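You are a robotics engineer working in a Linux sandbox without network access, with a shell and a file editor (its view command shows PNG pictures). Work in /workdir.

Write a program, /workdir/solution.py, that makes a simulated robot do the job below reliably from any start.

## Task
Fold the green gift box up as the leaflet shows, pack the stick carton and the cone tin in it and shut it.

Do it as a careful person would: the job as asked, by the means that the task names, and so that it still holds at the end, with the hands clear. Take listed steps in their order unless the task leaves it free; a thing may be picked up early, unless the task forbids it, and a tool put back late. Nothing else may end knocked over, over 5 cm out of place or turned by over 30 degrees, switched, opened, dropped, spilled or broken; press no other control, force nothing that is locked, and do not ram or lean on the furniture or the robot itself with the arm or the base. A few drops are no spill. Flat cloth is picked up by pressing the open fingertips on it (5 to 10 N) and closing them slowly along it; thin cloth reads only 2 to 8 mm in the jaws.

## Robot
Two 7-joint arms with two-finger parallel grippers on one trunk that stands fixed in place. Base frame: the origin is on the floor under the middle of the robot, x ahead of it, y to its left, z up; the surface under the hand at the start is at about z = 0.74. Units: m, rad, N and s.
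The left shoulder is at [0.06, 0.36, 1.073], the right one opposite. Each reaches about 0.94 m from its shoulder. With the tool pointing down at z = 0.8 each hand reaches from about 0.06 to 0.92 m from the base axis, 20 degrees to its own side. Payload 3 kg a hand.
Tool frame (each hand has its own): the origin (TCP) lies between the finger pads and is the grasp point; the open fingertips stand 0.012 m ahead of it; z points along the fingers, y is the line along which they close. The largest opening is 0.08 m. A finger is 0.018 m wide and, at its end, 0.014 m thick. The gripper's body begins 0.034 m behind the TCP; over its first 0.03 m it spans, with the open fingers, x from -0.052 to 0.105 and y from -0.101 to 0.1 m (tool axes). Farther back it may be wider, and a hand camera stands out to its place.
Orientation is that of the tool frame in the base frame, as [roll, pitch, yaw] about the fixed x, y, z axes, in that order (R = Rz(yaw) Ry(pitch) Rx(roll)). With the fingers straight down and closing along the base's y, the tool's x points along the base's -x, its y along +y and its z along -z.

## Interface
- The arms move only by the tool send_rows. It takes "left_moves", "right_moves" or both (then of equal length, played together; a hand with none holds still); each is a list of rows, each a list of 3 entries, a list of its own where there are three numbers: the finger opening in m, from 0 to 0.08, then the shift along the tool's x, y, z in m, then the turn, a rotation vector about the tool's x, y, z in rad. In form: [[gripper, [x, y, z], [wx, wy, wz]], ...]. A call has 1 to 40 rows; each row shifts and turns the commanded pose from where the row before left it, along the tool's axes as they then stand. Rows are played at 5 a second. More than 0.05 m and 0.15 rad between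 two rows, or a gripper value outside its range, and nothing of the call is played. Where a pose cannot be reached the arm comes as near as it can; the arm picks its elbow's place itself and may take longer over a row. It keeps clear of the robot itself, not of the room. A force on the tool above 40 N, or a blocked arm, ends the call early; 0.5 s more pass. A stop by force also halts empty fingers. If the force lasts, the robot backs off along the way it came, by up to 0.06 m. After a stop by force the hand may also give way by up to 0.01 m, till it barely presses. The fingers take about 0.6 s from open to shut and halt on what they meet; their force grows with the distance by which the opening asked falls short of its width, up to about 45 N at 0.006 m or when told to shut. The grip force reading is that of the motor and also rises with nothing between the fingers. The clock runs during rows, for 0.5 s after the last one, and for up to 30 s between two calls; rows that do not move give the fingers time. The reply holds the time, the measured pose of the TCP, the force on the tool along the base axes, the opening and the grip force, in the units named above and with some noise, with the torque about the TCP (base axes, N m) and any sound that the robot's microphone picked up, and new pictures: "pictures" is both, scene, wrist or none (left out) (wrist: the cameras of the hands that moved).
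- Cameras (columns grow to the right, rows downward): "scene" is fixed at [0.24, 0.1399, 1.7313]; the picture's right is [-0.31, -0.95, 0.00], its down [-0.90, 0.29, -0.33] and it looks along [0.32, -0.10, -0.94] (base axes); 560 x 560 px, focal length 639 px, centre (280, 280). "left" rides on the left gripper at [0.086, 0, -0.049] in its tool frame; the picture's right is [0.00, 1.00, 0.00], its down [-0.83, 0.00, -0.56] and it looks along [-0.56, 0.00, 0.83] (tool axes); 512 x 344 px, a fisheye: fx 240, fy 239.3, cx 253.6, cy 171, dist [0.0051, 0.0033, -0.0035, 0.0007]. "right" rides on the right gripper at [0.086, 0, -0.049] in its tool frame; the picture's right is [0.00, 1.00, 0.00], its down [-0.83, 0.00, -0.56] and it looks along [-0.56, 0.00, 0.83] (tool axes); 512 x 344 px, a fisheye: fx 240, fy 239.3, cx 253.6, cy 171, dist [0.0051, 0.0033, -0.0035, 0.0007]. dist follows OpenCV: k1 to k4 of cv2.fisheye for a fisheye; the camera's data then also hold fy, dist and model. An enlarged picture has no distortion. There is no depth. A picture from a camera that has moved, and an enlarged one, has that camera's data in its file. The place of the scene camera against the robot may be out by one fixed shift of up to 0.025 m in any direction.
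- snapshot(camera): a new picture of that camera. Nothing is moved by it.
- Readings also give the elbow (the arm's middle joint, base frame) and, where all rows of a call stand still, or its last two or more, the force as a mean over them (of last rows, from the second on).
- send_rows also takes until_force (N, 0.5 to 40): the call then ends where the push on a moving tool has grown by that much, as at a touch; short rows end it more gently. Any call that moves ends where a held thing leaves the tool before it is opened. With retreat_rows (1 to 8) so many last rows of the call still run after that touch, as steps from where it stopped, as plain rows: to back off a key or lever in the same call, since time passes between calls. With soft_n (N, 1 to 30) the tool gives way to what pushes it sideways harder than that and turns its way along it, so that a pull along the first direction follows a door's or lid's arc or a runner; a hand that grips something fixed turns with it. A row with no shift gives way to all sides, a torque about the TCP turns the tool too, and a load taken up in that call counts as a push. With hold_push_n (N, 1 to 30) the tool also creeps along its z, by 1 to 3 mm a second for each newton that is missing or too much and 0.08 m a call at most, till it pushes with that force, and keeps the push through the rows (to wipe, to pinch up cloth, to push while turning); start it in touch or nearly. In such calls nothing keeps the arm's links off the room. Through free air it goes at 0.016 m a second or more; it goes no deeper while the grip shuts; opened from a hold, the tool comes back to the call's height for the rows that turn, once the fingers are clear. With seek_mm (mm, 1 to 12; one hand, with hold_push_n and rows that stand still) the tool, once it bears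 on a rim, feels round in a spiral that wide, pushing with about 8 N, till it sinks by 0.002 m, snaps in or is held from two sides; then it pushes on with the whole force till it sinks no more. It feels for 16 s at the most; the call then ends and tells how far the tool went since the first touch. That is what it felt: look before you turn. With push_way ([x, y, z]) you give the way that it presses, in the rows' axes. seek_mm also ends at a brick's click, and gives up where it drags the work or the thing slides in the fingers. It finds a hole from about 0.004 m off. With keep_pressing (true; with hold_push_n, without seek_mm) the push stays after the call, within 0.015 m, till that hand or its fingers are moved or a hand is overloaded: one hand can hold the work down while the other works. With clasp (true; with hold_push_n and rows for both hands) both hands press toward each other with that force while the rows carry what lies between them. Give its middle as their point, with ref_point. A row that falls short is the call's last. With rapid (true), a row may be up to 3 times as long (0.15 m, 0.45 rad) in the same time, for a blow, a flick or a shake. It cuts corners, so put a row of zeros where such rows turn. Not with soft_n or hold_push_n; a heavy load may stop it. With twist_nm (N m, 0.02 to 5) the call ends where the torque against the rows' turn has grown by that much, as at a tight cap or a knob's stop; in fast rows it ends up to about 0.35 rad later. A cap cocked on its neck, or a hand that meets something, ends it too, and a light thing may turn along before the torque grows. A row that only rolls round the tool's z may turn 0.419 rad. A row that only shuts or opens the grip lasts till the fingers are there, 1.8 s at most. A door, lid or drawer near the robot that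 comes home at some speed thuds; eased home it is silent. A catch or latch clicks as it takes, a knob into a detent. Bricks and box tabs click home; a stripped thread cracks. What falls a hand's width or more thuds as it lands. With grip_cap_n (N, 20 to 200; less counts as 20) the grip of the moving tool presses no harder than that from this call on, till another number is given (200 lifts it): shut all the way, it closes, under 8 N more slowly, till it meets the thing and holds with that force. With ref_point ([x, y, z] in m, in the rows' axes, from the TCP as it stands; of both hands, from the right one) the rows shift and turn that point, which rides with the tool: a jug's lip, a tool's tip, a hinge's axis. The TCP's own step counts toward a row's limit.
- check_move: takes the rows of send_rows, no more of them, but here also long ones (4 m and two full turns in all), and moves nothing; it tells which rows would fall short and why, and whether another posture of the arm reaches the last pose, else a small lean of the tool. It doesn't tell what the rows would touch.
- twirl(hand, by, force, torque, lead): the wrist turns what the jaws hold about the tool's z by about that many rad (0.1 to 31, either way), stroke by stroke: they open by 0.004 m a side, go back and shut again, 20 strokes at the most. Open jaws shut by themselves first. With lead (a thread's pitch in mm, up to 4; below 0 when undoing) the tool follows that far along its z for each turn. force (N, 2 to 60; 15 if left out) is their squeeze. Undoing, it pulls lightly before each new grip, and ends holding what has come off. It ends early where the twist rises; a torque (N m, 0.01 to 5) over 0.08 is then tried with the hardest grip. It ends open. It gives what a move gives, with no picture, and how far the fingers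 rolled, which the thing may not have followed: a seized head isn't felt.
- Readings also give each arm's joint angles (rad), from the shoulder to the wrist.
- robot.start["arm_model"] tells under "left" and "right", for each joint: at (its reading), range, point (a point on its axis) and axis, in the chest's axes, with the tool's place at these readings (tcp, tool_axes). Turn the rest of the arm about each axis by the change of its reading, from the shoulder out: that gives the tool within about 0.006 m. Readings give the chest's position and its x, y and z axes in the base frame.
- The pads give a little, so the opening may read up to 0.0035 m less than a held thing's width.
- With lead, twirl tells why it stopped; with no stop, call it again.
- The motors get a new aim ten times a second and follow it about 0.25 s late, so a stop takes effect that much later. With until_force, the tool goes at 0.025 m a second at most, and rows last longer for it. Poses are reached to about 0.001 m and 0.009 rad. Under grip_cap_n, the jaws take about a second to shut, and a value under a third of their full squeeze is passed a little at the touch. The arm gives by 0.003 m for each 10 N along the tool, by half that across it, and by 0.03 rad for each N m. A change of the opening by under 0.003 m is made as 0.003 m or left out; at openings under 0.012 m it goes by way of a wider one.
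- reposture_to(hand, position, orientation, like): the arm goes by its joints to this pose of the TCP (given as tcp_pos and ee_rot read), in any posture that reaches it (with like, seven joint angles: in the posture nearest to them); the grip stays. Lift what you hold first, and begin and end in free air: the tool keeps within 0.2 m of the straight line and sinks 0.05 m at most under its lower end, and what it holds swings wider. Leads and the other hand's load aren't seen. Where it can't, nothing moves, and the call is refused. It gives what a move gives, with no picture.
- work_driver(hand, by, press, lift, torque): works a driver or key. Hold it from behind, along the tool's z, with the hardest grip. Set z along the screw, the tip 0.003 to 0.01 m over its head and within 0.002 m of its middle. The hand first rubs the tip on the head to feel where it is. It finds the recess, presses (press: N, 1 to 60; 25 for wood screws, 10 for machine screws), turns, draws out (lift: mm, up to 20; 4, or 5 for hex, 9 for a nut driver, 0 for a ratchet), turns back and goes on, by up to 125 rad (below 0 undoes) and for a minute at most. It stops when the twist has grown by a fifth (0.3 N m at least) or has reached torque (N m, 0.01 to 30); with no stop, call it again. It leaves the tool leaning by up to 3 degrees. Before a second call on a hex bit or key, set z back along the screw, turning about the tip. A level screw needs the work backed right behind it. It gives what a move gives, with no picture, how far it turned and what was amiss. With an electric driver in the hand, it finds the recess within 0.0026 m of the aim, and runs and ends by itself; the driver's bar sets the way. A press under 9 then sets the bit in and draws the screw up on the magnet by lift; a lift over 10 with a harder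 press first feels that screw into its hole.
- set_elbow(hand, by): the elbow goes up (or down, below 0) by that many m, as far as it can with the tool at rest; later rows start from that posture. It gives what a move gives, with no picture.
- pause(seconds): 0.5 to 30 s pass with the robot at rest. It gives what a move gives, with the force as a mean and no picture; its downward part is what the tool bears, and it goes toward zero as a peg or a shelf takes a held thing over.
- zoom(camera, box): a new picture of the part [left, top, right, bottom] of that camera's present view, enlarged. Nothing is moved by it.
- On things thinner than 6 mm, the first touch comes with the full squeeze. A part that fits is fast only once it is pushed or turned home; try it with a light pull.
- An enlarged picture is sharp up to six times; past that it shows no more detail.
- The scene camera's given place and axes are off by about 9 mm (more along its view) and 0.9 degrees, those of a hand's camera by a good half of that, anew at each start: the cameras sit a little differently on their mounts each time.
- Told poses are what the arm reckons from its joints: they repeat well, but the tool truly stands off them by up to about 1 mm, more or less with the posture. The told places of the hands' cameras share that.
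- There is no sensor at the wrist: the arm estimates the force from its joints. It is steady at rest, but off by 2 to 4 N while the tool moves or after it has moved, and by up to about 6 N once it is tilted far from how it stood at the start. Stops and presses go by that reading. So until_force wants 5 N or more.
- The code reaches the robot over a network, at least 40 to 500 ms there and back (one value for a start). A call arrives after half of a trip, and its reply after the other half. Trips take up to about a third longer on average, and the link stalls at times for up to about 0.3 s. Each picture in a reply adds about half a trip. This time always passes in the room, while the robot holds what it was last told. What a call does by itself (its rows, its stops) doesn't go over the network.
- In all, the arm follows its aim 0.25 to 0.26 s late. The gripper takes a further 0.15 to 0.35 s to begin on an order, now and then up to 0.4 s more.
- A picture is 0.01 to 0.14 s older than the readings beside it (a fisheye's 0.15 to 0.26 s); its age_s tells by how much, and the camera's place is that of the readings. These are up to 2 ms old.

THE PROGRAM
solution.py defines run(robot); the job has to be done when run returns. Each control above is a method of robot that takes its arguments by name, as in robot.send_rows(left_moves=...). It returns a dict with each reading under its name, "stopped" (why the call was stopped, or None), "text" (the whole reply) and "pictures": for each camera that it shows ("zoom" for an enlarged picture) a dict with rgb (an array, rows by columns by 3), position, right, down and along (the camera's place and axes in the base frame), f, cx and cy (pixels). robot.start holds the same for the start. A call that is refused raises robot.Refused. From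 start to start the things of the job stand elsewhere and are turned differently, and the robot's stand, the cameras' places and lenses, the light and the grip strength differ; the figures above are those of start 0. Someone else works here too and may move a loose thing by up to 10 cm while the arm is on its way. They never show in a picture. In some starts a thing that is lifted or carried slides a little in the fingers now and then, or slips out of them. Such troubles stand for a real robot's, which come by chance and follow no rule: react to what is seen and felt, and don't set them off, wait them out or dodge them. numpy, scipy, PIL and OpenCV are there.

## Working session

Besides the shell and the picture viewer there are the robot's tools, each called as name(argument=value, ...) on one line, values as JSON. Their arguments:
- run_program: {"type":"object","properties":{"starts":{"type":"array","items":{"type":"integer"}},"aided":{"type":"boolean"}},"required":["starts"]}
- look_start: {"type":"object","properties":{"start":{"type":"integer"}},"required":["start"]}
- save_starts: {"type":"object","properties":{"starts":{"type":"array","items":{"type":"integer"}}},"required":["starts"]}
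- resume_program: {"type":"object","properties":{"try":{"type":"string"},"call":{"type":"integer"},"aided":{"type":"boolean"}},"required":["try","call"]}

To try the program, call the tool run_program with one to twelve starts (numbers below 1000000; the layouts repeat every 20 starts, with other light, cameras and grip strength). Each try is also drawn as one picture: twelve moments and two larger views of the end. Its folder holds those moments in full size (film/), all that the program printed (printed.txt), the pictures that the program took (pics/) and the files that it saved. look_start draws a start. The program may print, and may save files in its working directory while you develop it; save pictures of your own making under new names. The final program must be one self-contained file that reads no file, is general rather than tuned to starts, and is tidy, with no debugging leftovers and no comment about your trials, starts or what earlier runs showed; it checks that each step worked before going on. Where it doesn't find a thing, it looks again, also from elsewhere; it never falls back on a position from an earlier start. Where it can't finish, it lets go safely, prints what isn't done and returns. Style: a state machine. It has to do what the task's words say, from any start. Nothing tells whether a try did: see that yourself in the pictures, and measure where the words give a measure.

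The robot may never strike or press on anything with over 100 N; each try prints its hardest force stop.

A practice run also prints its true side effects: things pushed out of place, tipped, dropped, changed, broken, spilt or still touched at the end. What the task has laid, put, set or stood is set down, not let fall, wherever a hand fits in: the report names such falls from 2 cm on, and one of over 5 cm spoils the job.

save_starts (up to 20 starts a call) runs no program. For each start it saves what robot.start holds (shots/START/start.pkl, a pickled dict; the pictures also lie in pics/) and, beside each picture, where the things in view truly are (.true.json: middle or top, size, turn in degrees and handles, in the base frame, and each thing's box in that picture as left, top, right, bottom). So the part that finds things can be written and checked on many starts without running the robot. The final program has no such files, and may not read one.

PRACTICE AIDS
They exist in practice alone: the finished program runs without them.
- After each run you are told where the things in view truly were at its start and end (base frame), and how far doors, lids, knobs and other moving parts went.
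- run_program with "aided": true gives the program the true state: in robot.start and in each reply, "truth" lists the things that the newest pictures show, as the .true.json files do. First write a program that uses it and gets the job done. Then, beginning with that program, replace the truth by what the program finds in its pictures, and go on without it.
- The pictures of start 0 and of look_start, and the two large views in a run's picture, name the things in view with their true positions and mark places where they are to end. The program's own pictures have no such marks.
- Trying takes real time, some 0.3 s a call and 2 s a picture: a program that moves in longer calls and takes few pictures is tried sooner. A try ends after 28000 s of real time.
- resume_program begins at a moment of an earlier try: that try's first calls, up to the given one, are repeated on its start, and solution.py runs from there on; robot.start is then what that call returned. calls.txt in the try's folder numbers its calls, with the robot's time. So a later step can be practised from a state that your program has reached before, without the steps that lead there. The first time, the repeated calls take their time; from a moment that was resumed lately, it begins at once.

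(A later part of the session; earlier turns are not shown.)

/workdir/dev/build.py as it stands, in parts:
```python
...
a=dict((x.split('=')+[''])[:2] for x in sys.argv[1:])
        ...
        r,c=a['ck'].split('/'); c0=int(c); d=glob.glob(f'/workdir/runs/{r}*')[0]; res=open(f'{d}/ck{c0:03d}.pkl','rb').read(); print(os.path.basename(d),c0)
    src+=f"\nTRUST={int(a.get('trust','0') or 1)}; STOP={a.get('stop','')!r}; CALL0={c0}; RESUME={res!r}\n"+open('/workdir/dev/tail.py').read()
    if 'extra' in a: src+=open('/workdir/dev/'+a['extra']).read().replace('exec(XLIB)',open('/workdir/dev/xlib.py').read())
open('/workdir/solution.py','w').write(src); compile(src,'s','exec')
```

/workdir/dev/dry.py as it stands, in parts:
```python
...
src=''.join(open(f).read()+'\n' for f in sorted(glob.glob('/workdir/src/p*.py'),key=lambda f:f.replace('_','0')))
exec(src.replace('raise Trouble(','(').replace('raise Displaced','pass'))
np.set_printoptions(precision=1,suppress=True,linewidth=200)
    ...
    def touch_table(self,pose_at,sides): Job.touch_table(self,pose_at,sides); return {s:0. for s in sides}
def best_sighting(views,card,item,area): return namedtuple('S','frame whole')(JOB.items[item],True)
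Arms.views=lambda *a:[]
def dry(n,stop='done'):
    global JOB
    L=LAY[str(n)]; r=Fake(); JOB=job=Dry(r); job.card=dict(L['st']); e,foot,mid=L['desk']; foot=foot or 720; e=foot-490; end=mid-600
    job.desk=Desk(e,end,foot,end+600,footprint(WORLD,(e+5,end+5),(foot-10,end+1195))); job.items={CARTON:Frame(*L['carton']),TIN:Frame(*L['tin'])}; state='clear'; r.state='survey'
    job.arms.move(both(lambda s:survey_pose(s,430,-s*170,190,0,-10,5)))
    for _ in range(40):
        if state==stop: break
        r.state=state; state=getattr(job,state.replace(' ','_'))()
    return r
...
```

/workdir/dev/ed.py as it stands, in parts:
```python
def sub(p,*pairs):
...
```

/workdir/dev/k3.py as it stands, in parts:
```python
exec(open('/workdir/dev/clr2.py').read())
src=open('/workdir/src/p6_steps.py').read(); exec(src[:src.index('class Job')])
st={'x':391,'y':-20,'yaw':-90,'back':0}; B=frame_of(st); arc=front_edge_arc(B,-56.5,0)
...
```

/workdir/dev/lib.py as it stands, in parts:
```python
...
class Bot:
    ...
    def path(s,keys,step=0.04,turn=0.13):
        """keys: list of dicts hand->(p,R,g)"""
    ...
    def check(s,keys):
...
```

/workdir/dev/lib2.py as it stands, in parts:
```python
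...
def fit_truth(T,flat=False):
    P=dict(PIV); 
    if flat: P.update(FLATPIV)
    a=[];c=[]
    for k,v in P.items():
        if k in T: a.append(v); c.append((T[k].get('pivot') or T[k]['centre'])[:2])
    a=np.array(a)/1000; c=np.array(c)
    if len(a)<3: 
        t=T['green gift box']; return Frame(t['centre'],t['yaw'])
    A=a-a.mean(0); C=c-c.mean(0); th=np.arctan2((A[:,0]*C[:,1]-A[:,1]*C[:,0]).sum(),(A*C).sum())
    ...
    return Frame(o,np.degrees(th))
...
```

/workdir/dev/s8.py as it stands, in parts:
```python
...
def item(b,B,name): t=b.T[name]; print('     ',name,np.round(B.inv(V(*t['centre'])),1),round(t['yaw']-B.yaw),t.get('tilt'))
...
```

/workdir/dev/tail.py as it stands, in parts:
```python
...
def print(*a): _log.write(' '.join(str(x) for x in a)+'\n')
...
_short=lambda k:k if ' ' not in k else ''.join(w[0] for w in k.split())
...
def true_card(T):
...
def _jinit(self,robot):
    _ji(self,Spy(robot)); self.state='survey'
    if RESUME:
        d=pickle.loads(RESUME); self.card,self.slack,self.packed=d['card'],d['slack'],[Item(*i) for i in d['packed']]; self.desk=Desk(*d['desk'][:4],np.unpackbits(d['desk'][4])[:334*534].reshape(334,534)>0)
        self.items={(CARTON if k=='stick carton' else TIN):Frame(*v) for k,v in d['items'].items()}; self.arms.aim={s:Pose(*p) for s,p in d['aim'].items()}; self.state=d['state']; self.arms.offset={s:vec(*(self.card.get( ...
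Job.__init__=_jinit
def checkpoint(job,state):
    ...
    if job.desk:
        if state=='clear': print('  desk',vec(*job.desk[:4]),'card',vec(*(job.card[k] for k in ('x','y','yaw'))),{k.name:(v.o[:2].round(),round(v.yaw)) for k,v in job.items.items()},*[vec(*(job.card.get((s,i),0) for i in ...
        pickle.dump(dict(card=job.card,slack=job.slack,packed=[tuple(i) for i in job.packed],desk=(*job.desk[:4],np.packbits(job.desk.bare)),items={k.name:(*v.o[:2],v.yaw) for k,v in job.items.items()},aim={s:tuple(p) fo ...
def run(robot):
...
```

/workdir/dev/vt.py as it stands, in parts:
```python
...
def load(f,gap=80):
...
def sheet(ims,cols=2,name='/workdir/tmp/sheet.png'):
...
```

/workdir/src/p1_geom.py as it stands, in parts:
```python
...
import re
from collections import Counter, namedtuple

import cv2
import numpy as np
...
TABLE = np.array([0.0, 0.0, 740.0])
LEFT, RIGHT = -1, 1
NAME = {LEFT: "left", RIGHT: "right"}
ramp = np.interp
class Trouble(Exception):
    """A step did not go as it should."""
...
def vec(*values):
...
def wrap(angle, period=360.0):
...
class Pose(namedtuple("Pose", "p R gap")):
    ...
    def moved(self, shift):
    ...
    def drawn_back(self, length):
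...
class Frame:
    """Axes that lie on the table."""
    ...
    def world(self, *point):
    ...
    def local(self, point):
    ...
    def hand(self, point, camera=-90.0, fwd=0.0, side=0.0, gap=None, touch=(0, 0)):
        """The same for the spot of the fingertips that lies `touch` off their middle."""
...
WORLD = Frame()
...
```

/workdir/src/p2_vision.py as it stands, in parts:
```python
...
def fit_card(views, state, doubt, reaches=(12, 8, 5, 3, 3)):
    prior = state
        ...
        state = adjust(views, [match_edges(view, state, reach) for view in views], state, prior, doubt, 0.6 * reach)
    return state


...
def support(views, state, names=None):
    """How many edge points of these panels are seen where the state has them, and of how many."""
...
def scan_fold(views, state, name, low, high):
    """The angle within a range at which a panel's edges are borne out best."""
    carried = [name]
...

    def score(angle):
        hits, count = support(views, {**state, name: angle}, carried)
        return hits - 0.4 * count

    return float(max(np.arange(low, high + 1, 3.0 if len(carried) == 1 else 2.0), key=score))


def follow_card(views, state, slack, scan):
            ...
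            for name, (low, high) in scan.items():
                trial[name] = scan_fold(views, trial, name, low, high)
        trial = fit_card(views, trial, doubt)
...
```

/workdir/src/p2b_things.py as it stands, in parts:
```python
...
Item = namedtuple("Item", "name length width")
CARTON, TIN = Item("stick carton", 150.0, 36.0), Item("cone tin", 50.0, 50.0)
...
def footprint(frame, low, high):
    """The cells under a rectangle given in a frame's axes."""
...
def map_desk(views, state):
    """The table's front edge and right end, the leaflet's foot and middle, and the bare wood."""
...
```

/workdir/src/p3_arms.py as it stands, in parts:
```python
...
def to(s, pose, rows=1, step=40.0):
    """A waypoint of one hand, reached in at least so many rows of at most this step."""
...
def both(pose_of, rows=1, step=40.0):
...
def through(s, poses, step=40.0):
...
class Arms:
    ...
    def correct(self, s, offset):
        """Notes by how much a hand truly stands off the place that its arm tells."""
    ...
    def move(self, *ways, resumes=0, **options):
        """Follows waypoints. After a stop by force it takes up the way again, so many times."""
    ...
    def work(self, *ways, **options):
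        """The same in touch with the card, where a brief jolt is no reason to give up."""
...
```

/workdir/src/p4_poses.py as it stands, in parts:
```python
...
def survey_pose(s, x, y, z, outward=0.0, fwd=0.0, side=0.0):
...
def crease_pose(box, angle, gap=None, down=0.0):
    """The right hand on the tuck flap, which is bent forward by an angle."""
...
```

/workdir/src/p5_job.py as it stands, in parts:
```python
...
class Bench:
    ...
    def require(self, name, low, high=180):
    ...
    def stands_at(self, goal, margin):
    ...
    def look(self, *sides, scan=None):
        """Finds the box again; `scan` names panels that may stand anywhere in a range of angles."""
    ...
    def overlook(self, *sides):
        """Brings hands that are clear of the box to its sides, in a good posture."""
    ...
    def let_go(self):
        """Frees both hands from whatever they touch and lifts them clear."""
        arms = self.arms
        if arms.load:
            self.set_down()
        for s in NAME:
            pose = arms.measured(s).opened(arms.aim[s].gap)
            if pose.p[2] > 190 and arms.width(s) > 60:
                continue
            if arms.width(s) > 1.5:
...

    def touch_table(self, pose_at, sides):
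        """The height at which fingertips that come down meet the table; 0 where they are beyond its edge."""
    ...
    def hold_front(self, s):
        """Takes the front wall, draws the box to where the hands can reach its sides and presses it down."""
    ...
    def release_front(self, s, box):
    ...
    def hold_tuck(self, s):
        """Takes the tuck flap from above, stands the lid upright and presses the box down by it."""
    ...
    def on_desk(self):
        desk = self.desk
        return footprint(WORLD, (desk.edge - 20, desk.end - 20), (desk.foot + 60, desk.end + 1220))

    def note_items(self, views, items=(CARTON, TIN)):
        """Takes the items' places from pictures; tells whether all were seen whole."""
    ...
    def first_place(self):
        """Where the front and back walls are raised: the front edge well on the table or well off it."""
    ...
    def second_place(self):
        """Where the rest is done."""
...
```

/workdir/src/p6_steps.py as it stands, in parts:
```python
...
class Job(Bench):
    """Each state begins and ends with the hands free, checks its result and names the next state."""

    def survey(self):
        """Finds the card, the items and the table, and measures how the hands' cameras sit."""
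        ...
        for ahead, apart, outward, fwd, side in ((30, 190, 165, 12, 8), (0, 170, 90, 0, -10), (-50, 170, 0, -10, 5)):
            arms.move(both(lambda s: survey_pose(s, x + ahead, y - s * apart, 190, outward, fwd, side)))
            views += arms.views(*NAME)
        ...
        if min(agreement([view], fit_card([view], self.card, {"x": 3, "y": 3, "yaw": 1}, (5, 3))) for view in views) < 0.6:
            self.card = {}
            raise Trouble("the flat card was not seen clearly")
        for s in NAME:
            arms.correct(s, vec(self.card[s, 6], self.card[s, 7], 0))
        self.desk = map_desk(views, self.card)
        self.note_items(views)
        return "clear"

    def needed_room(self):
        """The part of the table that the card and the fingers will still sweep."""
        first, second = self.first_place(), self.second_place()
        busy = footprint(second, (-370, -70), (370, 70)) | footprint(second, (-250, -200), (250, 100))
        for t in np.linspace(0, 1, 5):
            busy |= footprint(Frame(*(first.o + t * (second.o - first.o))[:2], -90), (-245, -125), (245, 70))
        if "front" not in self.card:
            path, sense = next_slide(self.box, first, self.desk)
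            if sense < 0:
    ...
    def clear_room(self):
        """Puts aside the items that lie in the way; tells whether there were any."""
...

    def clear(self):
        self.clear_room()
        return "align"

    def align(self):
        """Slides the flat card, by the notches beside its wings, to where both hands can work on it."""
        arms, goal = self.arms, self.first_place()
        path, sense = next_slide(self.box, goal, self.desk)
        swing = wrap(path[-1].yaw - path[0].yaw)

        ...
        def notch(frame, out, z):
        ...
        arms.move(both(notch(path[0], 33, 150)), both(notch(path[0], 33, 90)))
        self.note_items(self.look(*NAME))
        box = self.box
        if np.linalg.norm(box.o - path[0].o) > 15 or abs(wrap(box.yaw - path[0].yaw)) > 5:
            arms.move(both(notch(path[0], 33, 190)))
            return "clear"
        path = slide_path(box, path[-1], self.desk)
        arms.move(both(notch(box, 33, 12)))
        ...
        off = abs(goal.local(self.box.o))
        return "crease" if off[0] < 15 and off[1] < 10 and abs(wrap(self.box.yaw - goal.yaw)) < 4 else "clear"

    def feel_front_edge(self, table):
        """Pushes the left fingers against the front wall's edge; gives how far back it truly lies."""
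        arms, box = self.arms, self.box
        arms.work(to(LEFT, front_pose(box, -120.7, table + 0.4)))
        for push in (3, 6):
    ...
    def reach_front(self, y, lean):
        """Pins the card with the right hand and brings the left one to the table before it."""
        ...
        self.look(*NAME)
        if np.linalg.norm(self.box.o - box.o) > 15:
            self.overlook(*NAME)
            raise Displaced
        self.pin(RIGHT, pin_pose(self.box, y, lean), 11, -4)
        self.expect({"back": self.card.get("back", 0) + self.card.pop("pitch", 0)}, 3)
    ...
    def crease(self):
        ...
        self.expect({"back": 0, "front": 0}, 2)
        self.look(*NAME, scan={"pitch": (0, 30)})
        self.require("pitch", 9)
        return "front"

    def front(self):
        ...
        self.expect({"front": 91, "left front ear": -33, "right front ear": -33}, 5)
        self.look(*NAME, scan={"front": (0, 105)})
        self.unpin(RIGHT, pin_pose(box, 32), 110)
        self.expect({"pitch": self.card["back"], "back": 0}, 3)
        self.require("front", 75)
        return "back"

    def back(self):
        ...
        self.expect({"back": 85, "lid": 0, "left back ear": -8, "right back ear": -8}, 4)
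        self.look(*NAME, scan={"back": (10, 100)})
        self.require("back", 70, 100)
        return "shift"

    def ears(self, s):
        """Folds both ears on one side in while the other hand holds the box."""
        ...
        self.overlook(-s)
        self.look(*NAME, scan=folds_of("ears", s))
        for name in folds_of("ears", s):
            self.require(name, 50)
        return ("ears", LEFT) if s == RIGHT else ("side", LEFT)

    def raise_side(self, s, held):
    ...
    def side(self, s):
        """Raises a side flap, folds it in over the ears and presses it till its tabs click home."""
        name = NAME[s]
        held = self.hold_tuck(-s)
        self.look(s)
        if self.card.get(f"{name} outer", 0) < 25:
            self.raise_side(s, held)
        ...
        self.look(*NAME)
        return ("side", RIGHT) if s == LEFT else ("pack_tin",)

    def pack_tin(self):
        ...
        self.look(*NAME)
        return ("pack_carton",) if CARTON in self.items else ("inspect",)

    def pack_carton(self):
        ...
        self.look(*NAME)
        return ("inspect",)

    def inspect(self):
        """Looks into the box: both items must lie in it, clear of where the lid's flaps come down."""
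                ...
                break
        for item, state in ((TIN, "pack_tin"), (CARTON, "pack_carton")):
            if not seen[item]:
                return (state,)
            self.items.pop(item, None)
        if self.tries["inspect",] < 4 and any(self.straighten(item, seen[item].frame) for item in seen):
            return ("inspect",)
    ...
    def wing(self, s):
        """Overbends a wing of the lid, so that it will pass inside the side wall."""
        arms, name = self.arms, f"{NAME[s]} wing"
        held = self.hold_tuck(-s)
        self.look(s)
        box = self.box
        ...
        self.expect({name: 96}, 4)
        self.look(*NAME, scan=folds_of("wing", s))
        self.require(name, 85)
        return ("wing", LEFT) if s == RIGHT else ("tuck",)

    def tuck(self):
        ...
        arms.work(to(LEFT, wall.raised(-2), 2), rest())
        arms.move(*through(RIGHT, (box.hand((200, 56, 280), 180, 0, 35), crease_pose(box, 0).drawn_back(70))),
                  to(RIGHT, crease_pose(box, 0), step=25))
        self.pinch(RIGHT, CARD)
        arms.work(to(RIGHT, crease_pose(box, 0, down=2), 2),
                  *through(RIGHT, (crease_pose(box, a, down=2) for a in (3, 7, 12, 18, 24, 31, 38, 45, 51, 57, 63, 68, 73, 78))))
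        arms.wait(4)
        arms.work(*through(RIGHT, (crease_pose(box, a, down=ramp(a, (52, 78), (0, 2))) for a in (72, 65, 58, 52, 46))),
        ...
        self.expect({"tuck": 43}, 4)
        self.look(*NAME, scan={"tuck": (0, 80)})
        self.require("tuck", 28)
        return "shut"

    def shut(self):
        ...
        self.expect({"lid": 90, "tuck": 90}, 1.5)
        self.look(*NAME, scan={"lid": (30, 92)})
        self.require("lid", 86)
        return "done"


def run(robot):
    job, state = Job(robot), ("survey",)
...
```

```bash
cd /workdir; cat > /tmp/e.py <<'EOF'
exec(open('dev/ed.py').read())
sub('src/p2_vision.py',('''    def score(angle):
        hits, count = support(views, {**state, name: angle}, carried)
        return hits - 0.4 * count

    return float(max(np.arange(low, high + 1, 3.0 if len(carried) == 1 else 2.0), key=score))
''','''    def folded(angle):
        curl = ramp(angle, (20, 47, 90), (0, 1, 1.8)) * vec(37, 62) if name.endswith("outer") else ()
        return {**state, name: angle, **dict(zip(carried[1:], curl))}

    def score(trial):
        hits, count = support(views, trial, carried)
        return hits - 0.4 * count

    return max(map(folded, np.arange(low, high + 1, 3.0 if len(carried) == 1 else 2.0)), key=score)
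'''),('"""The angle within a range at which','"""The state with the angle, within a range, at which'),
('trial[name] = scan_fold(','trial = scan_fold('))
sub('src/p5_job.py',('''        return footprint(WORLD, (desk.edge - 20, desk.end - 20), (desk.foot + 60, desk.end + 1220))
''','''        region = footprint(WORLD, (desk.edge - 20, desk.end - 20), (desk.foot + 60, desk.end + 1220))
        return region & ~footprint(self.box, (-100, -55), (100, 55))
'''),
('''    def touch_table(''','''    def recover(self, folds):
        """Frees the hands and finds the box again, if need be from other places."""
        self.let_go()
        if not self.desk:
            return
        self.slack.update(dict.fromkeys(folds, 6))
        for shift in ((0, 0, 0), (-60, 0, 70), (50, 0, 110)):
            self.overlook(*NAME)
            self.arms.move(both(lambda s: self.arms.aim[s].moved(shift)))
            with suppress(Trouble):
                self.look(*NAME, scan=folds)
                self.overlook(*NAME)
                return
        raise Trouble("the box was not found again")

    def touch_table('''))
sub('src/p1_geom.py',('from collections import Counter, namedtuple\n','from collections import Counter, namedtuple\nfrom contextlib import suppress\n'))
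sub('src/p6_steps.py',
('''    """Each state begins and ends with the hands free, checks its result and names the next state."""''',
 '''    """The states. Each begins and ends with the hands free and checks its result."""'''),
('''        arms = self.arms
        arms.move(both(lambda s: survey_pose(s, 400, -s * 210, 290, fwd=-15)))''','''        arms, aside = self.arms, vec(*((0, 0, 0), (40, -30, 30), (-30, 30, 60))[self.tries["survey"] % 3 - 1])
        arms.move(both(lambda s: survey_pose(s, 400, -s * 210, 290, fwd=-15).moved(aside)))'''),
('190, outward, fwd, side)))','190, outward, fwd, side).moved(aside / 2)))'),
('''            self.card = {}
            raise Trouble("the flat card was not seen clearly")
        for s in NAME:
            arms.correct(s, vec(self.card[s, 6], self.card[s, 7], 0))
        self.desk = map_desk(views, self.card)
        self.note_items(views)
        return "clear"
''','''            raise Trouble("the flat card was not seen clearly")
        self.desk = map_desk(views, self.card)
        for s in NAME:
            arms.correct(s, vec(self.card[s, 6], self.card[s, 7], 0))
        self.note_items(views)
'''),
('''        first, second = self.first_place(), self.second_place()
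''','''        flat = "front" not in self.card
        first, second = self.first_place() if flat else self.box, self.second_place()
'''),
('        if "front" not in self.card:\n            path','        if flat:\n            path'),
('''    def clear(self):
        self.clear_room()
        return "align"
''','''    def make_room(self):
        """Looks where the items lie now, and puts them aside if need be."""
        self.note_items(self.look(*NAME))
        if self.clear_room():
            self.look(*NAME)
'''),
('''        arms, goal = self.arms, self.first_place()
        path, sense''','''        arms, goal = self.arms, self.first_place()
        self.clear_room()
        path, sense'''),
('''        if np.linalg.norm(box.o - path[0].o) > 15 or abs(wrap(box.yaw - path[0].yaw)) > 5:
            arms.move(both(notch(path[0], 33, 190)))
            return "clear"
''','''        if not self.stands_at(path[0], 15):
            raise Trouble("the card was moved")
'''),
('''        return "crease" if off[0] < 15 and off[1] < 10 and abs(wrap(self.box.yaw - goal.yaw)) < 4 else "clear"
''','''        if off[0] > 15 or off[1] > 10 or abs(wrap(self.box.yaw - goal.yaw)) > 4:
            return "align"
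'''),
('''        if np.linalg.norm(self.box.o - box.o) > 15:
            self.overlook(*NAME)
            raise Displaced
''','''        if not self.stands_at(box, 15):
            raise Trouble("the card was moved")
'''),
('''        if np.linalg.norm(self.box.o - box.o) > 15:
            raise Displaced
''','''        if not self.stands_at(box, 15):
            raise Trouble("the card was moved")
'''),
('''        arms = self.arms
        table = self.reach_front(70, 25)''','''        arms = self.arms
        if self.card.get("pitch", 0) > 9:
            return "front wall"
        if not self.stands_at(self.first_place(), 24):
            return "align"
        self.make_room()
        table = self.reach_front(70, 25)'''),
('''        self.look(*NAME, scan={"pitch": (0, 30)})
        self.require("pitch", 9)
        return "front"
''','''        self.check("crease", 9)
'''),
('''        self.look(*NAME, scan={"front": (0, 105)})
''','''        self.look(*NAME, scan=STATES["front wall"].folds)
'''),
('''        self.require("front", 75)
        return "back"
''','''        self.require("front", 85)
'''),
('''        self.look(*NAME, scan={"back": (10, 100)})
        self.require("back", 70, 100)
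        return "shift"
''','''        self.check("back wall", 70)
'''),
('''        self.look(*NAME, scan=folds_of("ears", s))
        for name in folds_of("ears", s):
            self.require(name, 50)
        return ("ears", LEFT) if s == RIGHT else ("side", LEFT)
''','''        self.check(f"{NAME[s]} ears", 50)
'''),
('''        name = NAME[s]
        held = self.hold_tuck(-s)''','''        name = NAME[s]
        self.make_room()
        self.draw_near()
        held = self.hold_tuck(-s)'''),
('''        return ("side", RIGHT) if s == LEFT else ("pack_tin",)
''',''),
('''        return ("pack_carton",) if CARTON in self.items else ("inspect",)
''','''        if CARTON not in self.items:
            return "inspection"
'''),
('''        self.look(*NAME)
        return ("inspect",)
''','''        self.look(*NAME)
'''),
('((TIN, "pack_tin"), (CARTON, "pack_carton"))','((TIN, "tin"), (CARTON, "carton"))'),('return (state,)','return state'),
('''self.tries["inspect",] < 4 and''','''self.tries["inspection"] < 5 and'''),
('''            return ("inspect",)
        return "wing", RIGHT
''','''            return "inspection"
'''),
('''        arms, name = self.arms, f"{NAME[s]} wing"
''','''        arms, name = self.arms, f"{NAME[s]} wing"
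        self.draw_near()
'''),
('''        self.look(*NAME, scan=folds_of("wing", s))
        self.require(name, 85)
        return ("wing", LEFT) if s == RIGHT else ("tuck",)
''','''        self.check(name, 85)
'''),
('''        arms, box = self.arms, self.box
        wall = box.hand((-105.2''','''        self.draw_near()
        arms, box, first = self.arms, self.box, self.card.get("tuck", 0)
        wall = box.hand((-105.2'''),
('''crease_pose(box, 0).drawn_back(70))),
                  to(RIGHT, crease_pose(box, 0), step=25))''','''crease_pose(box, first).drawn_back(70))),
                  to(RIGHT, crease_pose(box, first), step=25))'''),
('''        arms.work(to(RIGHT, crease_pose(box, 0, down=2), 2),
                  *through(RIGHT, (crease_pose(box, a, down=2) for a in (3, 7, 12, 18, 24, 31, 38, 45, 51, 57, 63, 68, 73, 78))))
''','''        angles = [a for a in (3, 7, 12, 18, 24, 31, 38, 45, 51, 57, 63, 68, 73, 78) if a > first]
        arms.work(to(RIGHT, crease_pose(box, first, down=2), 2),
                  *through(RIGHT, (crease_pose(box, a, down=2) for a in angles)))
'''),
('''        self.look(*NAME, scan={"tuck": (0, 80)})
        self.require("tuck", 28)
        return "shut"
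''','''        self.check("tuck flap", 28)
'''),
('''        self.look(*NAME, scan={"lid": (30, 92)})
        self.require("lid", 86)
        return "done"
''','''        self.check("lid", 86)
'''),
('''    def survey(self):''','''    def check(self, state, least):
        """Makes sure that the folds of a state stand at least at an angle."""
        self.look(*NAME, scan=STATES[state].folds)
        for name in STATES[state].folds:
            self.require(name, least)

    def draw_near(self):
        """Brings a box that has been pushed away back within the hands' reach."""
        if not self.stands_at(self.second_place(), 35):
            self.release_front(LEFT, self.hold_front(LEFT))
            self.overlook(*NAME)
            self.look(*NAME)

    def survey(self):'''))
src=open('src/p6_steps.py').read()
src=src[:src.index('def run(robot):')]+'''State = namedtuple("State", "action folds tries retry", defaults=({}, 3, None))
EAR_RANGE = (-40, 100)
STATES = {
    "survey": State(Job.survey),
    "align": State(Job.align, tries=9),
    "crease": State(Job.crease, {"pitch": (0, 30)}, 5),
    "front wall": State(Job.front, {"front": (0, 105)}, 4),
    "back wall": State(Job.back, {"back": (0, 100)}, 4),
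    "right ears": State(lambda job: job.ears(RIGHT), {"right back ear": EAR_RANGE, "right front ear": EAR_RANGE}),
    "left ears": State(lambda job: job.ears(LEFT), {"left back ear": EAR_RANGE, "left front ear": EAR_RANGE}),
    "left side": State(lambda job: job.side(LEFT), {"left outer": (0, 90)}, 5),
    "right side": State(lambda job: job.side(RIGHT), {"right outer": (0, 90)}, 5),
    "tin": State(Job.pack_tin, tries=5, retry="inspection"),
    "carton": State(Job.pack_carton, tries=5, retry="inspection"),
    "inspection": State(Job.inspect, tries=12),
    "right wing": State(lambda job: job.wing(RIGHT), {"right wing": (0, 120)}),
    "left wing": State(lambda job: job.wing(LEFT), {"left wing": (0, 120)}),
    "tuck flap": State(Job.tuck, {"tuck": (0, 80)}),
    "lid": State(Job.shut, {"lid": (0, 92)}),
}


def run(robot):
    """Goes through the states in order, unless one names another; after trouble it tries again."""
    job, order = Job(robot), [*STATES, "done"]
    name, troubled = order[0], False
    while name != "done" and job.tries[name] < STATES[name].tries:
        state = STATES[name]
        job.tries[name] += 1
        try:
            if troubled:
                job.recover(state.folds)
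            name, troubled = state.action(job) or order[order.index(name) + 1], False
        except (Trouble, robot.Refused) as trouble:
            print(f"{name}: {trouble}")
            name, troubled = state.retry or name, True
    if name != "done":
        with suppress(Trouble, robot.Refused):
            job.let_go()
        print("Not done:", ", ".join(order[order.index(name):-1]))
'''
open('src/p6_steps.py','w').write(src)

# harness
t=open('dev/tail.py').read()
t=t.replace("self.card,self.slack,self.packed=d['card'],d['slack'],[Item(*i) for i in d['packed']];","self.card,self.slack=d['card'],d['slack'];").replace("packed=[tuple(i) for i in job.packed],","")
t=t.replace("if state=='clear': print","if state=='align' and job.tries[state]<2: print")
t=t[:t.index('def run(robot):')]+'''class Stop(BaseException): pass
def _wrap(name,st):
    def act(job):
        if name==STOP: raise Stop
        checkpoint(job,name)
        try: return st.action(job)
        except Exception as e:
            tb=traceback.extract_tb(e.__traceback__); print('  at',' > '.join(f'{f.name}:{f.lineno}' for f in tb[1:] if f.name not in('_move','work','<lambda>')))
            spy=job.arms.robot; spy.T={}; [spy.snapshot(camera=c) for c in('scene','left','right')]
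            print(f'  #{spy.n} true',{_short(k):round(float(v),1) for k,v in true_card(spy.T).items() if abs(v)>1.5},{k:(1000*vec(*spy.T[k]['centre'])-TABLE).round().tolist() for k in('stick carton','cone tin') if k in spy.T})
            if NORETRY: raise Stop
            raise
    return st._replace(action=act)
for _k in STATES: STATES[_k]=_wrap(_k,STATES[_k])
_st=Job.straighten
def _straighten(self,item,lying):
    T=self.arms.robot.T.get(item.name); B=self.box
    print('  packed',item.name,B.local(lying.o)[:2],round(wrap(lying.yaw-B.yaw,180)),'true',T and (B.local(1000*vec(*T['centre'])-TABLE),round(wrap(T['yaw']-B.yaw,180)))); return _st(self,item,lying)
Job.straighten=_straighten
_run=run
def run(robot):
    if RESUME:
        first=FIRST or pickle.loads(RESUME)['state']; keep=list(STATES); globals()['_order']=keep
        import inspect
    try: _run(robot)
    except Stop: pass
    except Exception: print(traceback.format_exc()[-900:])
    print('END')
'''
t=t.replace("""    if RESUME:
        first=FIRST or pickle.loads(RESUME)['state']; keep=list(STATES); globals()['_order']=keep
        import inspect
""","")
open('dev/tail.py','w').write(t)
b=open('dev/build.py').read()
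b=b.replace('''CALL0={c0};''','''NORETRY={'noretry' in a}; CALL0={c0};''')
b=b.replace('''    src+=f"\\nTRUST''','''    if res: import pickle; first=a.get('first') or pickle.loads(res)['state']; src=src.replace('name, troubled = order[0], False',f'name, troubled = {first!r}, {"troubled" in a}')
    if 'call' in a: c0=int(a['call'])
    src+=f"\\nTRUST''')
open('dev/build.py','w').write(b)
d=open('dev/dry.py').read()
d=d.replace(".replace('raise Displaced','pass')","").replace("state='clear'; r.state","state='align'; r.state")
d=d.replace("r.state=state; state=getattr(job,state.replace(' ','_'))()","r.state=state; order=[*STATES,'done']; state=STATES[state].action(job) or order[order.index(state)+1]")
d=d.replace("def best_sighting(views,card,item,area): return namedtuple('S','frame whole')(JOB.items[item],True)","def best_sighting(views,card,item,area,floor=0): return namedtuple('S','frame whole')(JOB.items[item] if not floor else Frame(*JOB.box.world(*((-20,20,0) if item is CARTON else (42,-19,0)))[:2],JOB.box.yaw+14),True)")
d=d.replace("r.state=state; order","job.tries[state]+=4*(job.tries[state]>0)+1; r.state=state; order")
open('dev/dry.py','w').write(d)
EOF
python3 /tmp/e.py; python3 dev/build.py trust; export OMP_NUM_THREADS=1; (python3 dev/dry.py 0 1 2 3 4 5 6 7 8 9 > /tmp/d1.txt 2>&1 &) ; python3 dev/dry.py 10 11 12 13 14 15 16 17 18 19 > /tmp/d2.txt 2>&1; sleep 5; cat /tmp/d1.txt /tmp/d2.txt | cut -c1-700
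```

```text
0 522s align/overlook r:j4=2.93; crease/reach_front l:j4=2.94,l:j3=1.0; crease/crease near=159; front wall/pin near=189; front wall/reach_front near=188; front wall/reach_front near=181; front wall/touch_table near=180; front wall/front near=171; front wall/front near=149; front wall/front near=155; front wall/unpin near=182; back wall/back l:j3=-1.1; right ears/hold_front l:j4=2.98; left ears/ears l:j4=2.95; left side/overlook l:j3=-1.0; carton/put l:j3=1.0; inspection/overlook l:dq=0.6,l:j3=2.0; right wing/wing r:j5=2.2; tuck flap/tuck l:dq=0.6,l:j4=2.94,l:j3=2.4; tuck flap/pinch l:j3=2.4; tuck flap/tuck l:j3=2.4; tuck flap/tuck r:j5=2.6; tuck flap/tuck r:j5=2.6; tuck flap/tuck l:dq=0.6,l:
1 557s crease/crease near=164; front wall/reach_front near=183; front wall/touch_table near=183; front wall/front near=174; front wall/front near=150; front wall/front near=155; front wall/unpin near=187; right ears/ears r:j3=1.1; left ears/ears l:j4=2.93; carton/put l:j3=1.1; inspection/overlook l:dq=0.6,l:j3=2.0; right wing/wing r:j5=2.2; tuck flap/tuck l:dq=0.6,l:j4=2.94,l:j3=2.4; tuck flap/pinch l:j3=2.4; tuck flap/tuck l:j3=2.4; tuck flap/tuck r:j5=2.6; tuck flap/tuck r:j5=2.6; tuck flap/tuck l:dq=0.6,l:j4=2.94,l:j3=1.3; tuck flap/overlook l:j4=2.95
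2 555s crease/reach_front l:j3=1.0; crease/crease near=169; front wall/reach_front near=184; front wall/touch_table near=183; front wall/front near=174; front wall/front near=150; front wall/front near=156; back wall/back l:j3=-1.1; right ears/hold_front l:j4=2.97; right ears/ears r:j3=1.1; right ears/overlook r:j3=0.9; left ears/ears l:j4=2.95; left side/overlook l:j3=-0.9; carton/pack_carton l:j4=2.95; carton/put l:j3=1.0; inspection/overlook l:dq=0.6,l:j3=2.0; right wing/wing r:j5=2.2; tuck flap/tuck l:dq=0.6,l:j4=2.94,l:j3=2.4; tuck flap/pinch l:j3=2.4; tuck flap/tuck l:j3=2.4; tuck flap/tuck r:j5=2.6; tuck flap/tuck r:j5=2.6; tuck flap/tuck l:dq=0.6,l:j4=2.94,l:j3=1.3; tuck flap/overloo
3 518s align/set_down l:j4=2.96; align/put l:j4=2.97; align/overlook l:j4=2.93; crease/reach_front l:j4=2.95; crease/crease near=165; front wall/reach_front near=183; front wall/touch_table near=183; front wall/front near=174; front wall/front near=149; front wall/front near=155; front wall/unpin near=187; back wall/back l:j3=-1.1; right ears/hold_front l:j4=2.98; left ears/ears l:j4=2.95; left side/overlook l:j3=-1.0; carton/pick l:j4=2.93; carton/pack_carton l:j4=2.96; inspection/overlook l:dq=0.6; right wing/wing r:j5=2.2; tuck flap/tuck l:dq=0.6,l:j4=2.94,l:j3=2.4; tuck flap/pinch l:j3=2.4; tuck flap/tuck l:j3=2.4; tuck flap/tuck r:j5=2.6; tuck flap/tuck r:j5=2.6; tuck flap/tuck l:dq=0.6
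4 519s align/set_down l:j4=2.96; align/put l:j4=2.97; crease/crease near=162; front wall/reach_front near=189; front wall/reach_front near=182; front wall/touch_table near=182; front wall/front near=173; front wall/front near=149; front wall/front near=155; front wall/unpin near=185; back wall/back l:j3=-1.1; right ears/hold_front l:j4=2.96; left ears/ears l:j4=2.95; left side/overlook l:j3=-0.9; carton/pick l:j4=2.93; carton/pack_carton l:j4=2.96; inspection/overlook l:dq=0.6; right wing/wing r:j5=2.2; tuck flap/tuck l:dq=0.6,l:j4=2.94,l:j3=2.4; tuck flap/pinch l:j3=2.4; tuck flap/tuck l:j3=2.4; tuck flap/tuck r:j5=2.6; tuck flap/tuck r:j5=2.6; tuck flap/tuck l:dq=0.6,l:j4=2.94,l:j3=1.3; tu
5 529s crease/crease near=162; front wall/reach_front near=183; front wall/touch_table near=182; front wall/front near=173; front wall/front near=149; front wall/front near=155; front wall/unpin near=185; right ears/ears r:j3=1.0; carton/put l:j3=1.0; inspection/overlook l:dq=0.6,l:j3=2.0; right wing/wing r:j5=2.2; tuck flap/tuck l:dq=0.6,l:j4=2.94,l:j3=2.4; tuck flap/pinch l:j3=2.4; tuck flap/tuck l:j3=2.4; tuck flap/tuck r:j5=2.6; tuck flap/tuck r:j5=2.6; tuck flap/tuck l:dq=0.6,l:j4=2.94,l:j3=1.3; tuck flap/overlook l:j4=2.95
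6 546s align/overlook l:j4=2.96; align/align l:j4=2.94; crease/reach_front l:j3=0.9; crease/crease near=168; front wall/reach_front near=184; front wall/touch_table near=183; front wall/front near=174; front wall/front near=150; front wall/front near=156; back wall/back l:j3=-1.0; right ears/hold_front l:j4=2.94; right ears/ears r:j3=1.1; right ears/overlook r:j3=0.9; left ears/ears l:j4=2.94; carton/put l:j3=0.9; inspection/overlook l:dq=0.6; right wing/wing r:j5=2.2; tuck flap/tuck l:dq=0.6,l:j4=2.94,l:j3=2.4; tuck flap/pinch l:j3=2.4; tuck flap/tuck l:j3=2.4; tuck flap/tuck r:j5=2.6; tuck flap/tuck r:j5=2.6; tuck flap/tuck l:dq=0.6,l:j4=2.94,l:j3=1.3; tuck flap/overlook l:j4=2.95
7 538s crease/crease near=156; front wall/pin near=188; front wall/reach_front near=190; front wall/reach_front near=182; front wall/touch_table near=182; front wall/front near=173; front wall/front near=149; front wall/front near=155; front wall/unpin near=181; right ears/ears r:j3=1.0; left ears/ears l:j4=2.93; carton/put l:j3=1.0; inspection/overlook l:dq=0.6,l:j3=2.0; right wing/wing r:j5=2.2; tuck flap/tuck l:dq=0.6,l:j4=2.94,l:j3=2.4; tuck flap/pinch l:j3=2.4; tuck flap/tuck l:j3=2.4; tuck flap/tuck r:j5=2.6; tuck flap/tuck r:j5=2.6; tuck flap/tuck l:dq=0.6,l:j4=2.94,l:j3=1.3; tuck flap/overlook l:j4=2.95
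8 540s crease/crease near=165; front wall/reach_front near=183; front wall/touch_table near=183; front wall/front near=174; front wall/front near=150; front wall/front near=156; front wall/unpin near=188; right ears/ears r:j3=1.1; left ears/ears l:j4=2.94; carton/put l:j3=0.9; inspection/overlook l:dq=0.6; right wing/wing r:j5=2.2; tuck flap/tuck l:dq=0.6,l:j4=2.94,l:j3=2.4; tuck flap/pinch l:j3=2.4; tuck flap/tuck l:j3=2.4; tuck flap/tuck r:j5=2.6; tuck flap/tuck r:j5=2.6; tuck flap/tuck l:dq=0.6,l:j4=2.94,l:j3=1.3; tuck flap/overlook l:j4=2.95
9 526s align/overlook l:j3=1.0; align/overlook r:j4=2.93; crease/reach_front l:j4=2.95; crease/crease near=162; front wall/reach_front near=189; front wall/reach_front near=182; front wall/touch_table near=182; front wall/front near=173; front wall/front near=149; front wall/front near=155; front wall/unpin near=185; back wall/back l:j3=-1.1; right ears/hold_front l:j4=2.98; left ears/ears l:j4=2.95; left side/overlook l:j3=-1.0; carton/put l:j3=1.0; inspection/overlook l:dq=0.6,l:j3=2.0; right wing/wing r:j5=2.2; tuck flap/tuck l:dq=0.6,l:j4=2.94,l:j3=2.4; tuck flap/pinch l:j3=2.4; tuck flap/tuck l:j3=2.4; tuck flap/tuck r:j5=2.6; tuck flap/tuck r:j5=2.6; tuck flap/tuck l:dq=0.6,l:j4=2.94,l
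10 527s crease/reach_front l:j4=2.95; crease/crease near=172; front wall/reach_front near=185; front wall/touch_table near=184; front wall/front near=175; front wall/front near=150; front wall/front near=156; back wall/back l:j3=-1.1; right ears/hold_front l:j4=2.98; left ears/ears l:j4=2.95; left side/overlook l:j3=-1.0; carton/put l:j3=1.0; inspection/overlook l:dq=0.6,l:j3=2.0; right wing/wing r:j5=2.2; tuck flap/tuck l:dq=0.6,l:j4=2.94,l:j3=2.4; tuck flap/pinch l:j3=2.4; tuck flap/tuck l:j3=2.4; tuck flap/tuck r:j5=2.6; tuck flap/tuck r:j5=2.6; tuck flap/tuck l:dq=0.6,l:j4=2.94,l:j3=1.3; tuck flap/overlook l:j4=2.95
11 537s crease/crease near=153; front wall/pin near=185; front wall/reach_front near=187; front wall/reach_front near=181; front wall/touch_table near=181; front wall/front near=172; front wall/front near=148; front wall/front near=154; front wall/unpin near=178; left ears/ears l:j4=2.94; carton/put l:j3=1.0; inspection/overlook l:dq=0.6,l:j3=2.0; right wing/wing r:j5=2.2; tuck flap/tuck l:dq=0.6,l:j4=2.94,l:j3=2.4; tuck flap/pinch l:j3=2.4; tuck flap/tuck l:j3=2.4; tuck flap/tuck r:j5=2.6; tuck flap/tuck r:j5=2.6; tuck flap/tuck l:dq=0.6,l:j4=2.94,l:j3=1.3; tuck flap/overlook l:j4=2.95
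12 523s crease/crease near=169; front wall/reach_front near=184; front wall/touch_table near=184; front wall/front near=174; front wall/front near=150; front wall/front near=156; left ears/ears l:j4=2.93; carton/put l:j3=1.0; inspection/overlook l:dq=0.6,l:j3=2.0; right wing/wing r:j5=2.2; tuck flap/tuck l:dq=0.6,l:j4=2.94,l:j3=2.4; tuck flap/pinch l:j3=2.4; tuck flap/tuck l:j3=2.4; tuck flap/tuck r:j5=2.6; tuck flap/tuck r:j5=2.6; tuck flap/tuck l:dq=0.6,l:j4=2.94,l:j3=1.3; tuck flap/overlook l:j4=2.95
13 550s crease/crease near=162; front wall/reach_front near=183; front wall/touch_table near=182; front wall/front near=173; front wall/front near=149; front wall/front near=155; front wall/unpin near=185; right ears/ears r:j3=1.0; carton/pack_carton l:j4=2.94; carton/put l:j3=1.0; inspection/overlook l:dq=0.6,l:j3=2.0; right wing/wing r:j5=2.2; tuck flap/tuck l:dq=0.6,l:j4=2.94,l:j3=2.4; tuck flap/pinch l:j3=2.4; tuck flap/tuck l:j3=2.4; tuck flap/tuck r:j5=2.6; tuck flap/tuck r:j5=2.6; tuck flap/tuck l:dq=0.6,l:j4=2.94,l:j3=1.3; tuck flap/overlook l:j4=2.95
14 524s crease/crease near=161; front wall/pin near=190; front wall/reach_front near=190; front wall/reach_front near=183; front wall/touch_table near=182; front wall/front near=173; front wall/front near=149; front wall/front near=155; front wall/unpin near=184; left ears/ears l:j4=2.94; carton/put l:j3=1.0; inspection/overlook l:dq=0.6,l:j3=2.0; right wing/wing r:j5=2.2; tuck flap/tuck l:dq=0.6,l:j4=2.94,l:j3=2.4; tuck flap/pinch l:j3=2.4; tuck flap/tuck l:j3=2.4; tuck flap/tuck r:j5=2.6; tuck flap/tuck r:j5=2.6; tuck flap/tuck l:dq=0.6,l:j4=2.94,l:j3=1.3; tuck flap/overlook l:j4=2.95
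15 537s crease/reach_front l:j3=0.9; crease/crease near=161; front wall/reach_front near=189; front wall/reach_front near=182; front wall/touch_table near=181; front wall/front near=172; front wall/front near=149; front wall/front near=155; front wall/unpin near=184; back wall/back l:j3=-1.0; right ears/hold_front l:j4=2.95; left ears/ears l:j4=2.94; carton/put l:j3=1.1; inspection/overlook l:dq=0.6,l:j3=2.0; right wing/wing r:j5=2.2; tuck flap/tuck l:dq=0.6,l:j4=2.94,l:j3=2.4; tuck flap/pinch l:j3=2.4; tuck flap/tuck l:j3=2.4; tuck flap/tuck r:j5=2.6; tuck flap/tuck r:j5=2.6; tuck flap/tuck l:dq=0.6,l:j4=2.94,l:j3=1.3; tuck flap/overlook l:j4=2.95
16 558s align/pick l:j4=2.94; crease/reach_front l:j4=2.94,l:j3=1.0; crease/crease near=169; front wall/reach_front near=183; front wall/touch_table near=183; front wall/front near=174; front wall/front near=150; front wall/front near=156; back wall/back l:j3=-1.1; right ears/hold_front l:j4=2.98; right ears/ears r:j3=1.1; right ears/overlook r:j3=0.9; left ears/ears l:j4=2.95; left side/overlook l:j3=-1.0; carton/put l:j3=1.0; inspection/overlook l:dq=0.6,l:j3=2.0; right wing/wing r:j5=2.2; tuck flap/tuck l:dq=0.6,l:j4=2.94,l:j3=2.4; tuck flap/pinch l:j3=2.4; tuck flap/tuck l:j3=2.4; tuck flap/tuck r:j5=2.6; tuck flap/tuck r:j5=2.6; tuck flap/tuck l:dq=0.6,l:j4=2.94,l:j3=1.3; tuck flap/over
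17 536s align/overlook l:j4=2.97; align/align l:j4=2.94; crease/reach_front l:j4=2.94,l:j3=1.2; crease/crease near=166; front wall/reach_front near=182; front wall/touch_table near=181; front wall/front near=172; front wall/front near=150; front wall/front near=156; front wall/unpin near=189; back wall/back l:j3=-1.1; right ears/hold_front l:j4=2.98; left ears/ears l:j4=2.96; left side/overlook l:j3=-0.9; carton/put l:j3=1.0; inspection/overlook l:dq=0.8; right wing/wing r:j5=2.2; tuck flap/tuck l:dq=0.6,l:j4=2.96,l:j3=2.4; tuck flap/pinch l:j3=2.4; tuck flap/tuck l:j3=2.4; tuck flap/tuck r:j5=2.6; tuck flap/tuck r:j5=2.6; tuck flap/tuck l:dq=0.6,l:j4=2.95,l:j3=1.2; tuck flap/overlook l:j4=2
18 523s align/overlook r:j4=2.93; crease/reach_front l:j4=2.94,l:j3=1.1; crease/crease near=156; front wall/pin near=186; front wall/reach_front near=187; front wall/reach_front near=179; front wall/touch_table near=178; front wall/front near=169; front wall/front near=148; front wall/front near=154; front wall/unpin near=179; back wall/back l:j3=-1.1; back wall/overlook r:j4=2.93; right ears/hold_front l:j4=2.98; left ears/ears l:j4=2.95; left side/overlook l:j3=-1.0; carton/put l:j3=1.0; inspection/overlook l:dq=0.6,l:j3=2.0; right wing/wing r:j5=2.2; tuck flap/tuck l:dq=0.6,l:j4=2.94,l:j3=2.4; tuck flap/pinch l:j3=2.4; tuck flap/tuck l:j3=2.4; tuck flap/tuck r:j5=2.6; tuck flap/tuck r:j5=
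Traceback (most recent call last):
  File "/workdir/dev/dry.py", line 86, in <module>
    r=dry(int(n)); print(n,f'{r.t:.0f}s','; '.join(f'{rec[0]}/{rec[1]} '+','.join(flags(rec)) for rec in r.rec if flags(rec)))
  File "/workdir/dev/dry.py", line 66, in dry
    job.tries[state]+=4*(job.tries[state]>0)+1; r.state=state; order=[*STATES,'done']; state=STATES[state].action(job) or order[order.index(state)+1]
                                                                                             ~~~~~~~~~~~~~~~~~~~~^^^^^
  File "<string>", line 1293, in align
  File "<string>", line 1281, in clear_room
  File "<string>", line 1192, in park
ValueError: min() iterable argument is empty
```

```bash
cd /workdir; export OMP_NUM_THREADS=1; python3 dev/dry.py t 4 2 inspection | cut -c1-150; python3 - <<'EOF'
import json
L=json.load(open('tmp/layouts.json'))
for n in range(20):
    l=L[str(n)]; r=lambda v:[None if x is None else round(x) for x in v]; print(n,'card',r([l['st'][k] for k in('x','y','yaw')]),'carton',r(l['carton']),'tin',r(l['tin']),'desk',r(l['desk']))
EOF
```

```text
      0 l [-227.  -18.  229.] [ 0.1 -0.3  0.   2.7  0.2  0.8 -1.3]
      2 l [-176.  -33.  244.] [ 0.2 -0.3  0.1  2.6  0.1  0.8 -1.3]
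      4 l [-116.  -38.  252.] [ 0.2 -0.3  0.3  2.6  0.1  0.8 -1.2]
      6 l [-49. -35. 252.] [ 0.2 -0.1  0.4  2.4 -0.   0.9 -1. ]
      8 l [ 18. -32. 252.] [ 0.3  0.   0.4  2.3 -0.1  1.  -0.8]
      0 l [ 18. -32. 252.] [ 0.3  0.   0.5  2.3 -0.1  1.  -0.8]
      2 l [-49. -35. 252.] [ 0.2 -0.1  0.4  2.4 -0.   0.9 -1. ]
      4 l [-116.  -38.  252.] [ 0.2 -0.3  0.3  2.6  0.1  0.8 -1.2]
      0 l [-176.  -33.  244.] [ 0.1 -0.3  0.2  2.6  0.1  0.8 -1.3]
      2 l [-227.  -18.  229.] [ 0.1 -0.3  0.1  2.7  0.3  0.8 -1.3]
      0 l [-247.  -13.  215.] [ 0.  -0.2  0.   2.7  0.3  0.7 -1.2]
      2 l [-235.  -20.  202.] [ 0.  -0.2  0.1  2.7  0.3  0.6 -0.8]
      4 l [-223.  -27.  189.] [-0.  -0.2  0.2  2.7  0.2  0.6 -0.5]
      6 l [-212.  -33.  175.] [-0.1 -0.2  0.3  2.7  0.2  0.5 -0.2]
      8 l [-200.  -40.  162.] [-0.1 -0.1  0.4  2.7  0.1  0.5  0.2]
      10 l [-138.  -18.  152.] [-0.  -0.   0.4  2.7  0.1  0.3  0.3]
      12 l [-76.   4. 141.] [ 0.   0.1  0.4  2.6 -0.3  0.1  0.7]
      14 l [-45.  15. 105.] [ 0.4  0.3  0.   2.5 -0.8  0.   1.2]
      16 l [-45.  15.  44.] [ 0.7  0.5 -0.4  2.4 -1.1 -0.2  1.5]
      0 l [-45.  15.  42.] [ 0.7  0.5 -0.4  2.4 -1.  -0.2  1.5]
      2 l [-45.  15.  38.] [ 0.8  0.5 -0.4  2.4 -1.  -0.2  1.5]
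      4 l [-45.  15.  35.] [ 0.8  0.5 -0.4  2.4 -1.  -0.2  1.5]
      6 l [-39.  15.  35.] [ 0.8  0.5 -0.4  2.4 -1.  -0.2  1.5]
      8 l [-33.  15.  35.] [ 0.8  0.5 -0.4  2.4 -1.  -0.2  1.5]
      10 l [-28.  14.  35.] [ 0.8  0.5 -0.4  2.4 -1.  -0.2  1.5]
      12 l [-28.  14.  38.] [ 0.8  0.5 -0.3  2.4 -1.  -0.2  1.5]
      14 l [-33.  15.  73.] [ 0.5  0.4 -0.1  2.4 -1.  -0.1  1.4]
      16 l [-45.  15. 136.] [ 0.1  0.2  0.3  2.5 -0.7  0.1  1.1]
      0 l [-68.  12. 145.] [-0.2  0.1  0.6  2.6 -0.4  0.1  0.7]
      2 l [-114.    7.  165.] [-0.9  0.   1.4  2.7  0.4  0.2 -0.4]
      4 l [-160.    1.  184.] [-0.8 -0.2  1.1  2.7  0.8  0.5 -1. ]
      6 l [-206.   -4.  203.] [-0.8 -0.3  1.   2.6  0.8  0.7 -1.3]
      8 l [-252.  -10.  222.] [-0.8 -0.3  0.9  2.6  0.6  0.8 -1.5]
      0 l [-227.  -18.  229.] [ 0.2 -0.3 -0.   2.7  0.2  0.7 -1.3]
      2 l [-176.  -33.  244.] [ 0.2 -0.3  0.1  2.6  0.1  0.8 -1.2]
      4 l [-116.  -38.  252.] [ 0.3 -0.3  0.2  2.6  0.   0.8 -1.1]
      6 l [-49. -35. 252.] [ 0.3 -0.1  0.3  2.4 -0.   0.9 -0.9]
      8 l [ 18. -32. 252.] [ 0.4  0.   0.4  2.3 -0.1  1.  -0.8]
      0 l [ 18. -32. 252.] [ 0.4  0.   0.4  2.3 -0.1  1.  -0.8]
      2 l [-49. -35. 252.] [ 0.3 -0.1  0.3  2.4 -0.   0.9 -1. ]
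      4 l [-116.  -38.  252.] [ 0.3 -0.3  0.2  2.6  0.   0.8 -1.1]
      0 l [-176.  -33.  244.] [ 0.2 -0.3  0.1  2.6  0.1  0.8 -1.2]
      2 l [-227.  -18.  229.] [ 0.2 -0.3 -0.   2.7  0.2  0.7 -1.3]
0 card [414, -53, -83] carton [612, 272, -105] tin [666, -220, -170] desk [285, 783, -88]
1 card [554, -129, 35] carton [483, 324, 51] tin [446, -395, 155] desk [339, 831, 46]
2 card [500, 33, 140] carton [448, 418, -41] tin [503, -359, 111] desk [228, 735, 96]
3 card [414, 24, -93] carton [451, 382, -108] tin [603, -231, 101] desk [237, 723, -53]
4 card [448, -44, -95] carton [468, 299, -74] tin [533, -411, -62] desk [228, 738, -68]
5 card [585, 51, -142] carton [651, 311, 130] tin [581, -338, -66] desk [405, 846, 168]
6 card [430, 113, -69] carton [503, 465, 117] tin [462, -271, -82] desk [240, 744, 55]
7 card [546, -105, -77] carton [551, 315, 63] tin [494, -349, 19] desk [402, 870, -39]
8 card [482, 50, -115] carton [523, 372, 153] tin [552, -260, 114] desk [351, 822, -22]
9 card [423, -116, -109] carton [471, 230, 50] tin [399, -418, 125] desk [228, 720, -120]
10 card [526, -97, -135] carton [601, 264, -117] tin [615, -505, -34] desk [288, 777, -144]
11 card [476, 71, -64] carton [465, 429, 138] tin [542, -269, -58] desk [336, 825, -58]
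12 card [530, 49, -117] carton [635, 422, 115] tin [503, -269, 147] desk [348, 831, 112]
13 card [492, -102, 146] carton [449, 282, -154] tin [638, -348, -173] desk [312, 846, -80]
14 card [441, -44, -78] carton [500, 287, 75] tin [465, -462, -121] desk [285, 768, -51]
15 card [448, 72, -85] carton [540, 356, -57] tin [543, -303, 52] desk [333, 804, 132]
16 card [510, -69, 120] carton [380, 267, 148] tin [474, -430, 76] desk [249, 720, -129]
17 card [418, 87, -81] carton [469, 408, 10] tin [505, -207, -129] desk [228, 714, 108]
18 card [416, -195, -105] carton [537, 167, 62] tin [482, -538, -1] desk [0, 0, 0]
19 card [400, -112, -92] carton [492, 246, 118] tin [500, -445, -162] desk [255, 717, -184]
```

```bash
cd /workdir; ls shots/19/pics shots/18/pics; python3 -c "
from PIL import Image
import glob
a=[Image.open(glob.glob(f'shots/{n}/pics/*{c}.png')[0]).convert('RGB') for n in (19,18) for c in ('scene','left')]
s=Image.new('RGB',(560+768,1120))
for i in (0,1): s.paste(a[2*i],(0,560*i)); s.paste(a[2*i+1].resize((768,516)),(560,560*i))
s.save('tmp/sheet.png')"
```

```text
shots/18/pics:
000_left.json
000_left.png
000_left.true.json
000_right.json
000_right.png
000_right.true.json
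000_scene.json
000_scene.png
000_scene.true.json

shots/19/pics:
000_left.json
000_left.png
000_left.true.json
000_right.json
000_right.png
000_right.true.json
000_scene.json
000_scene.png
000_scene.true.json
```

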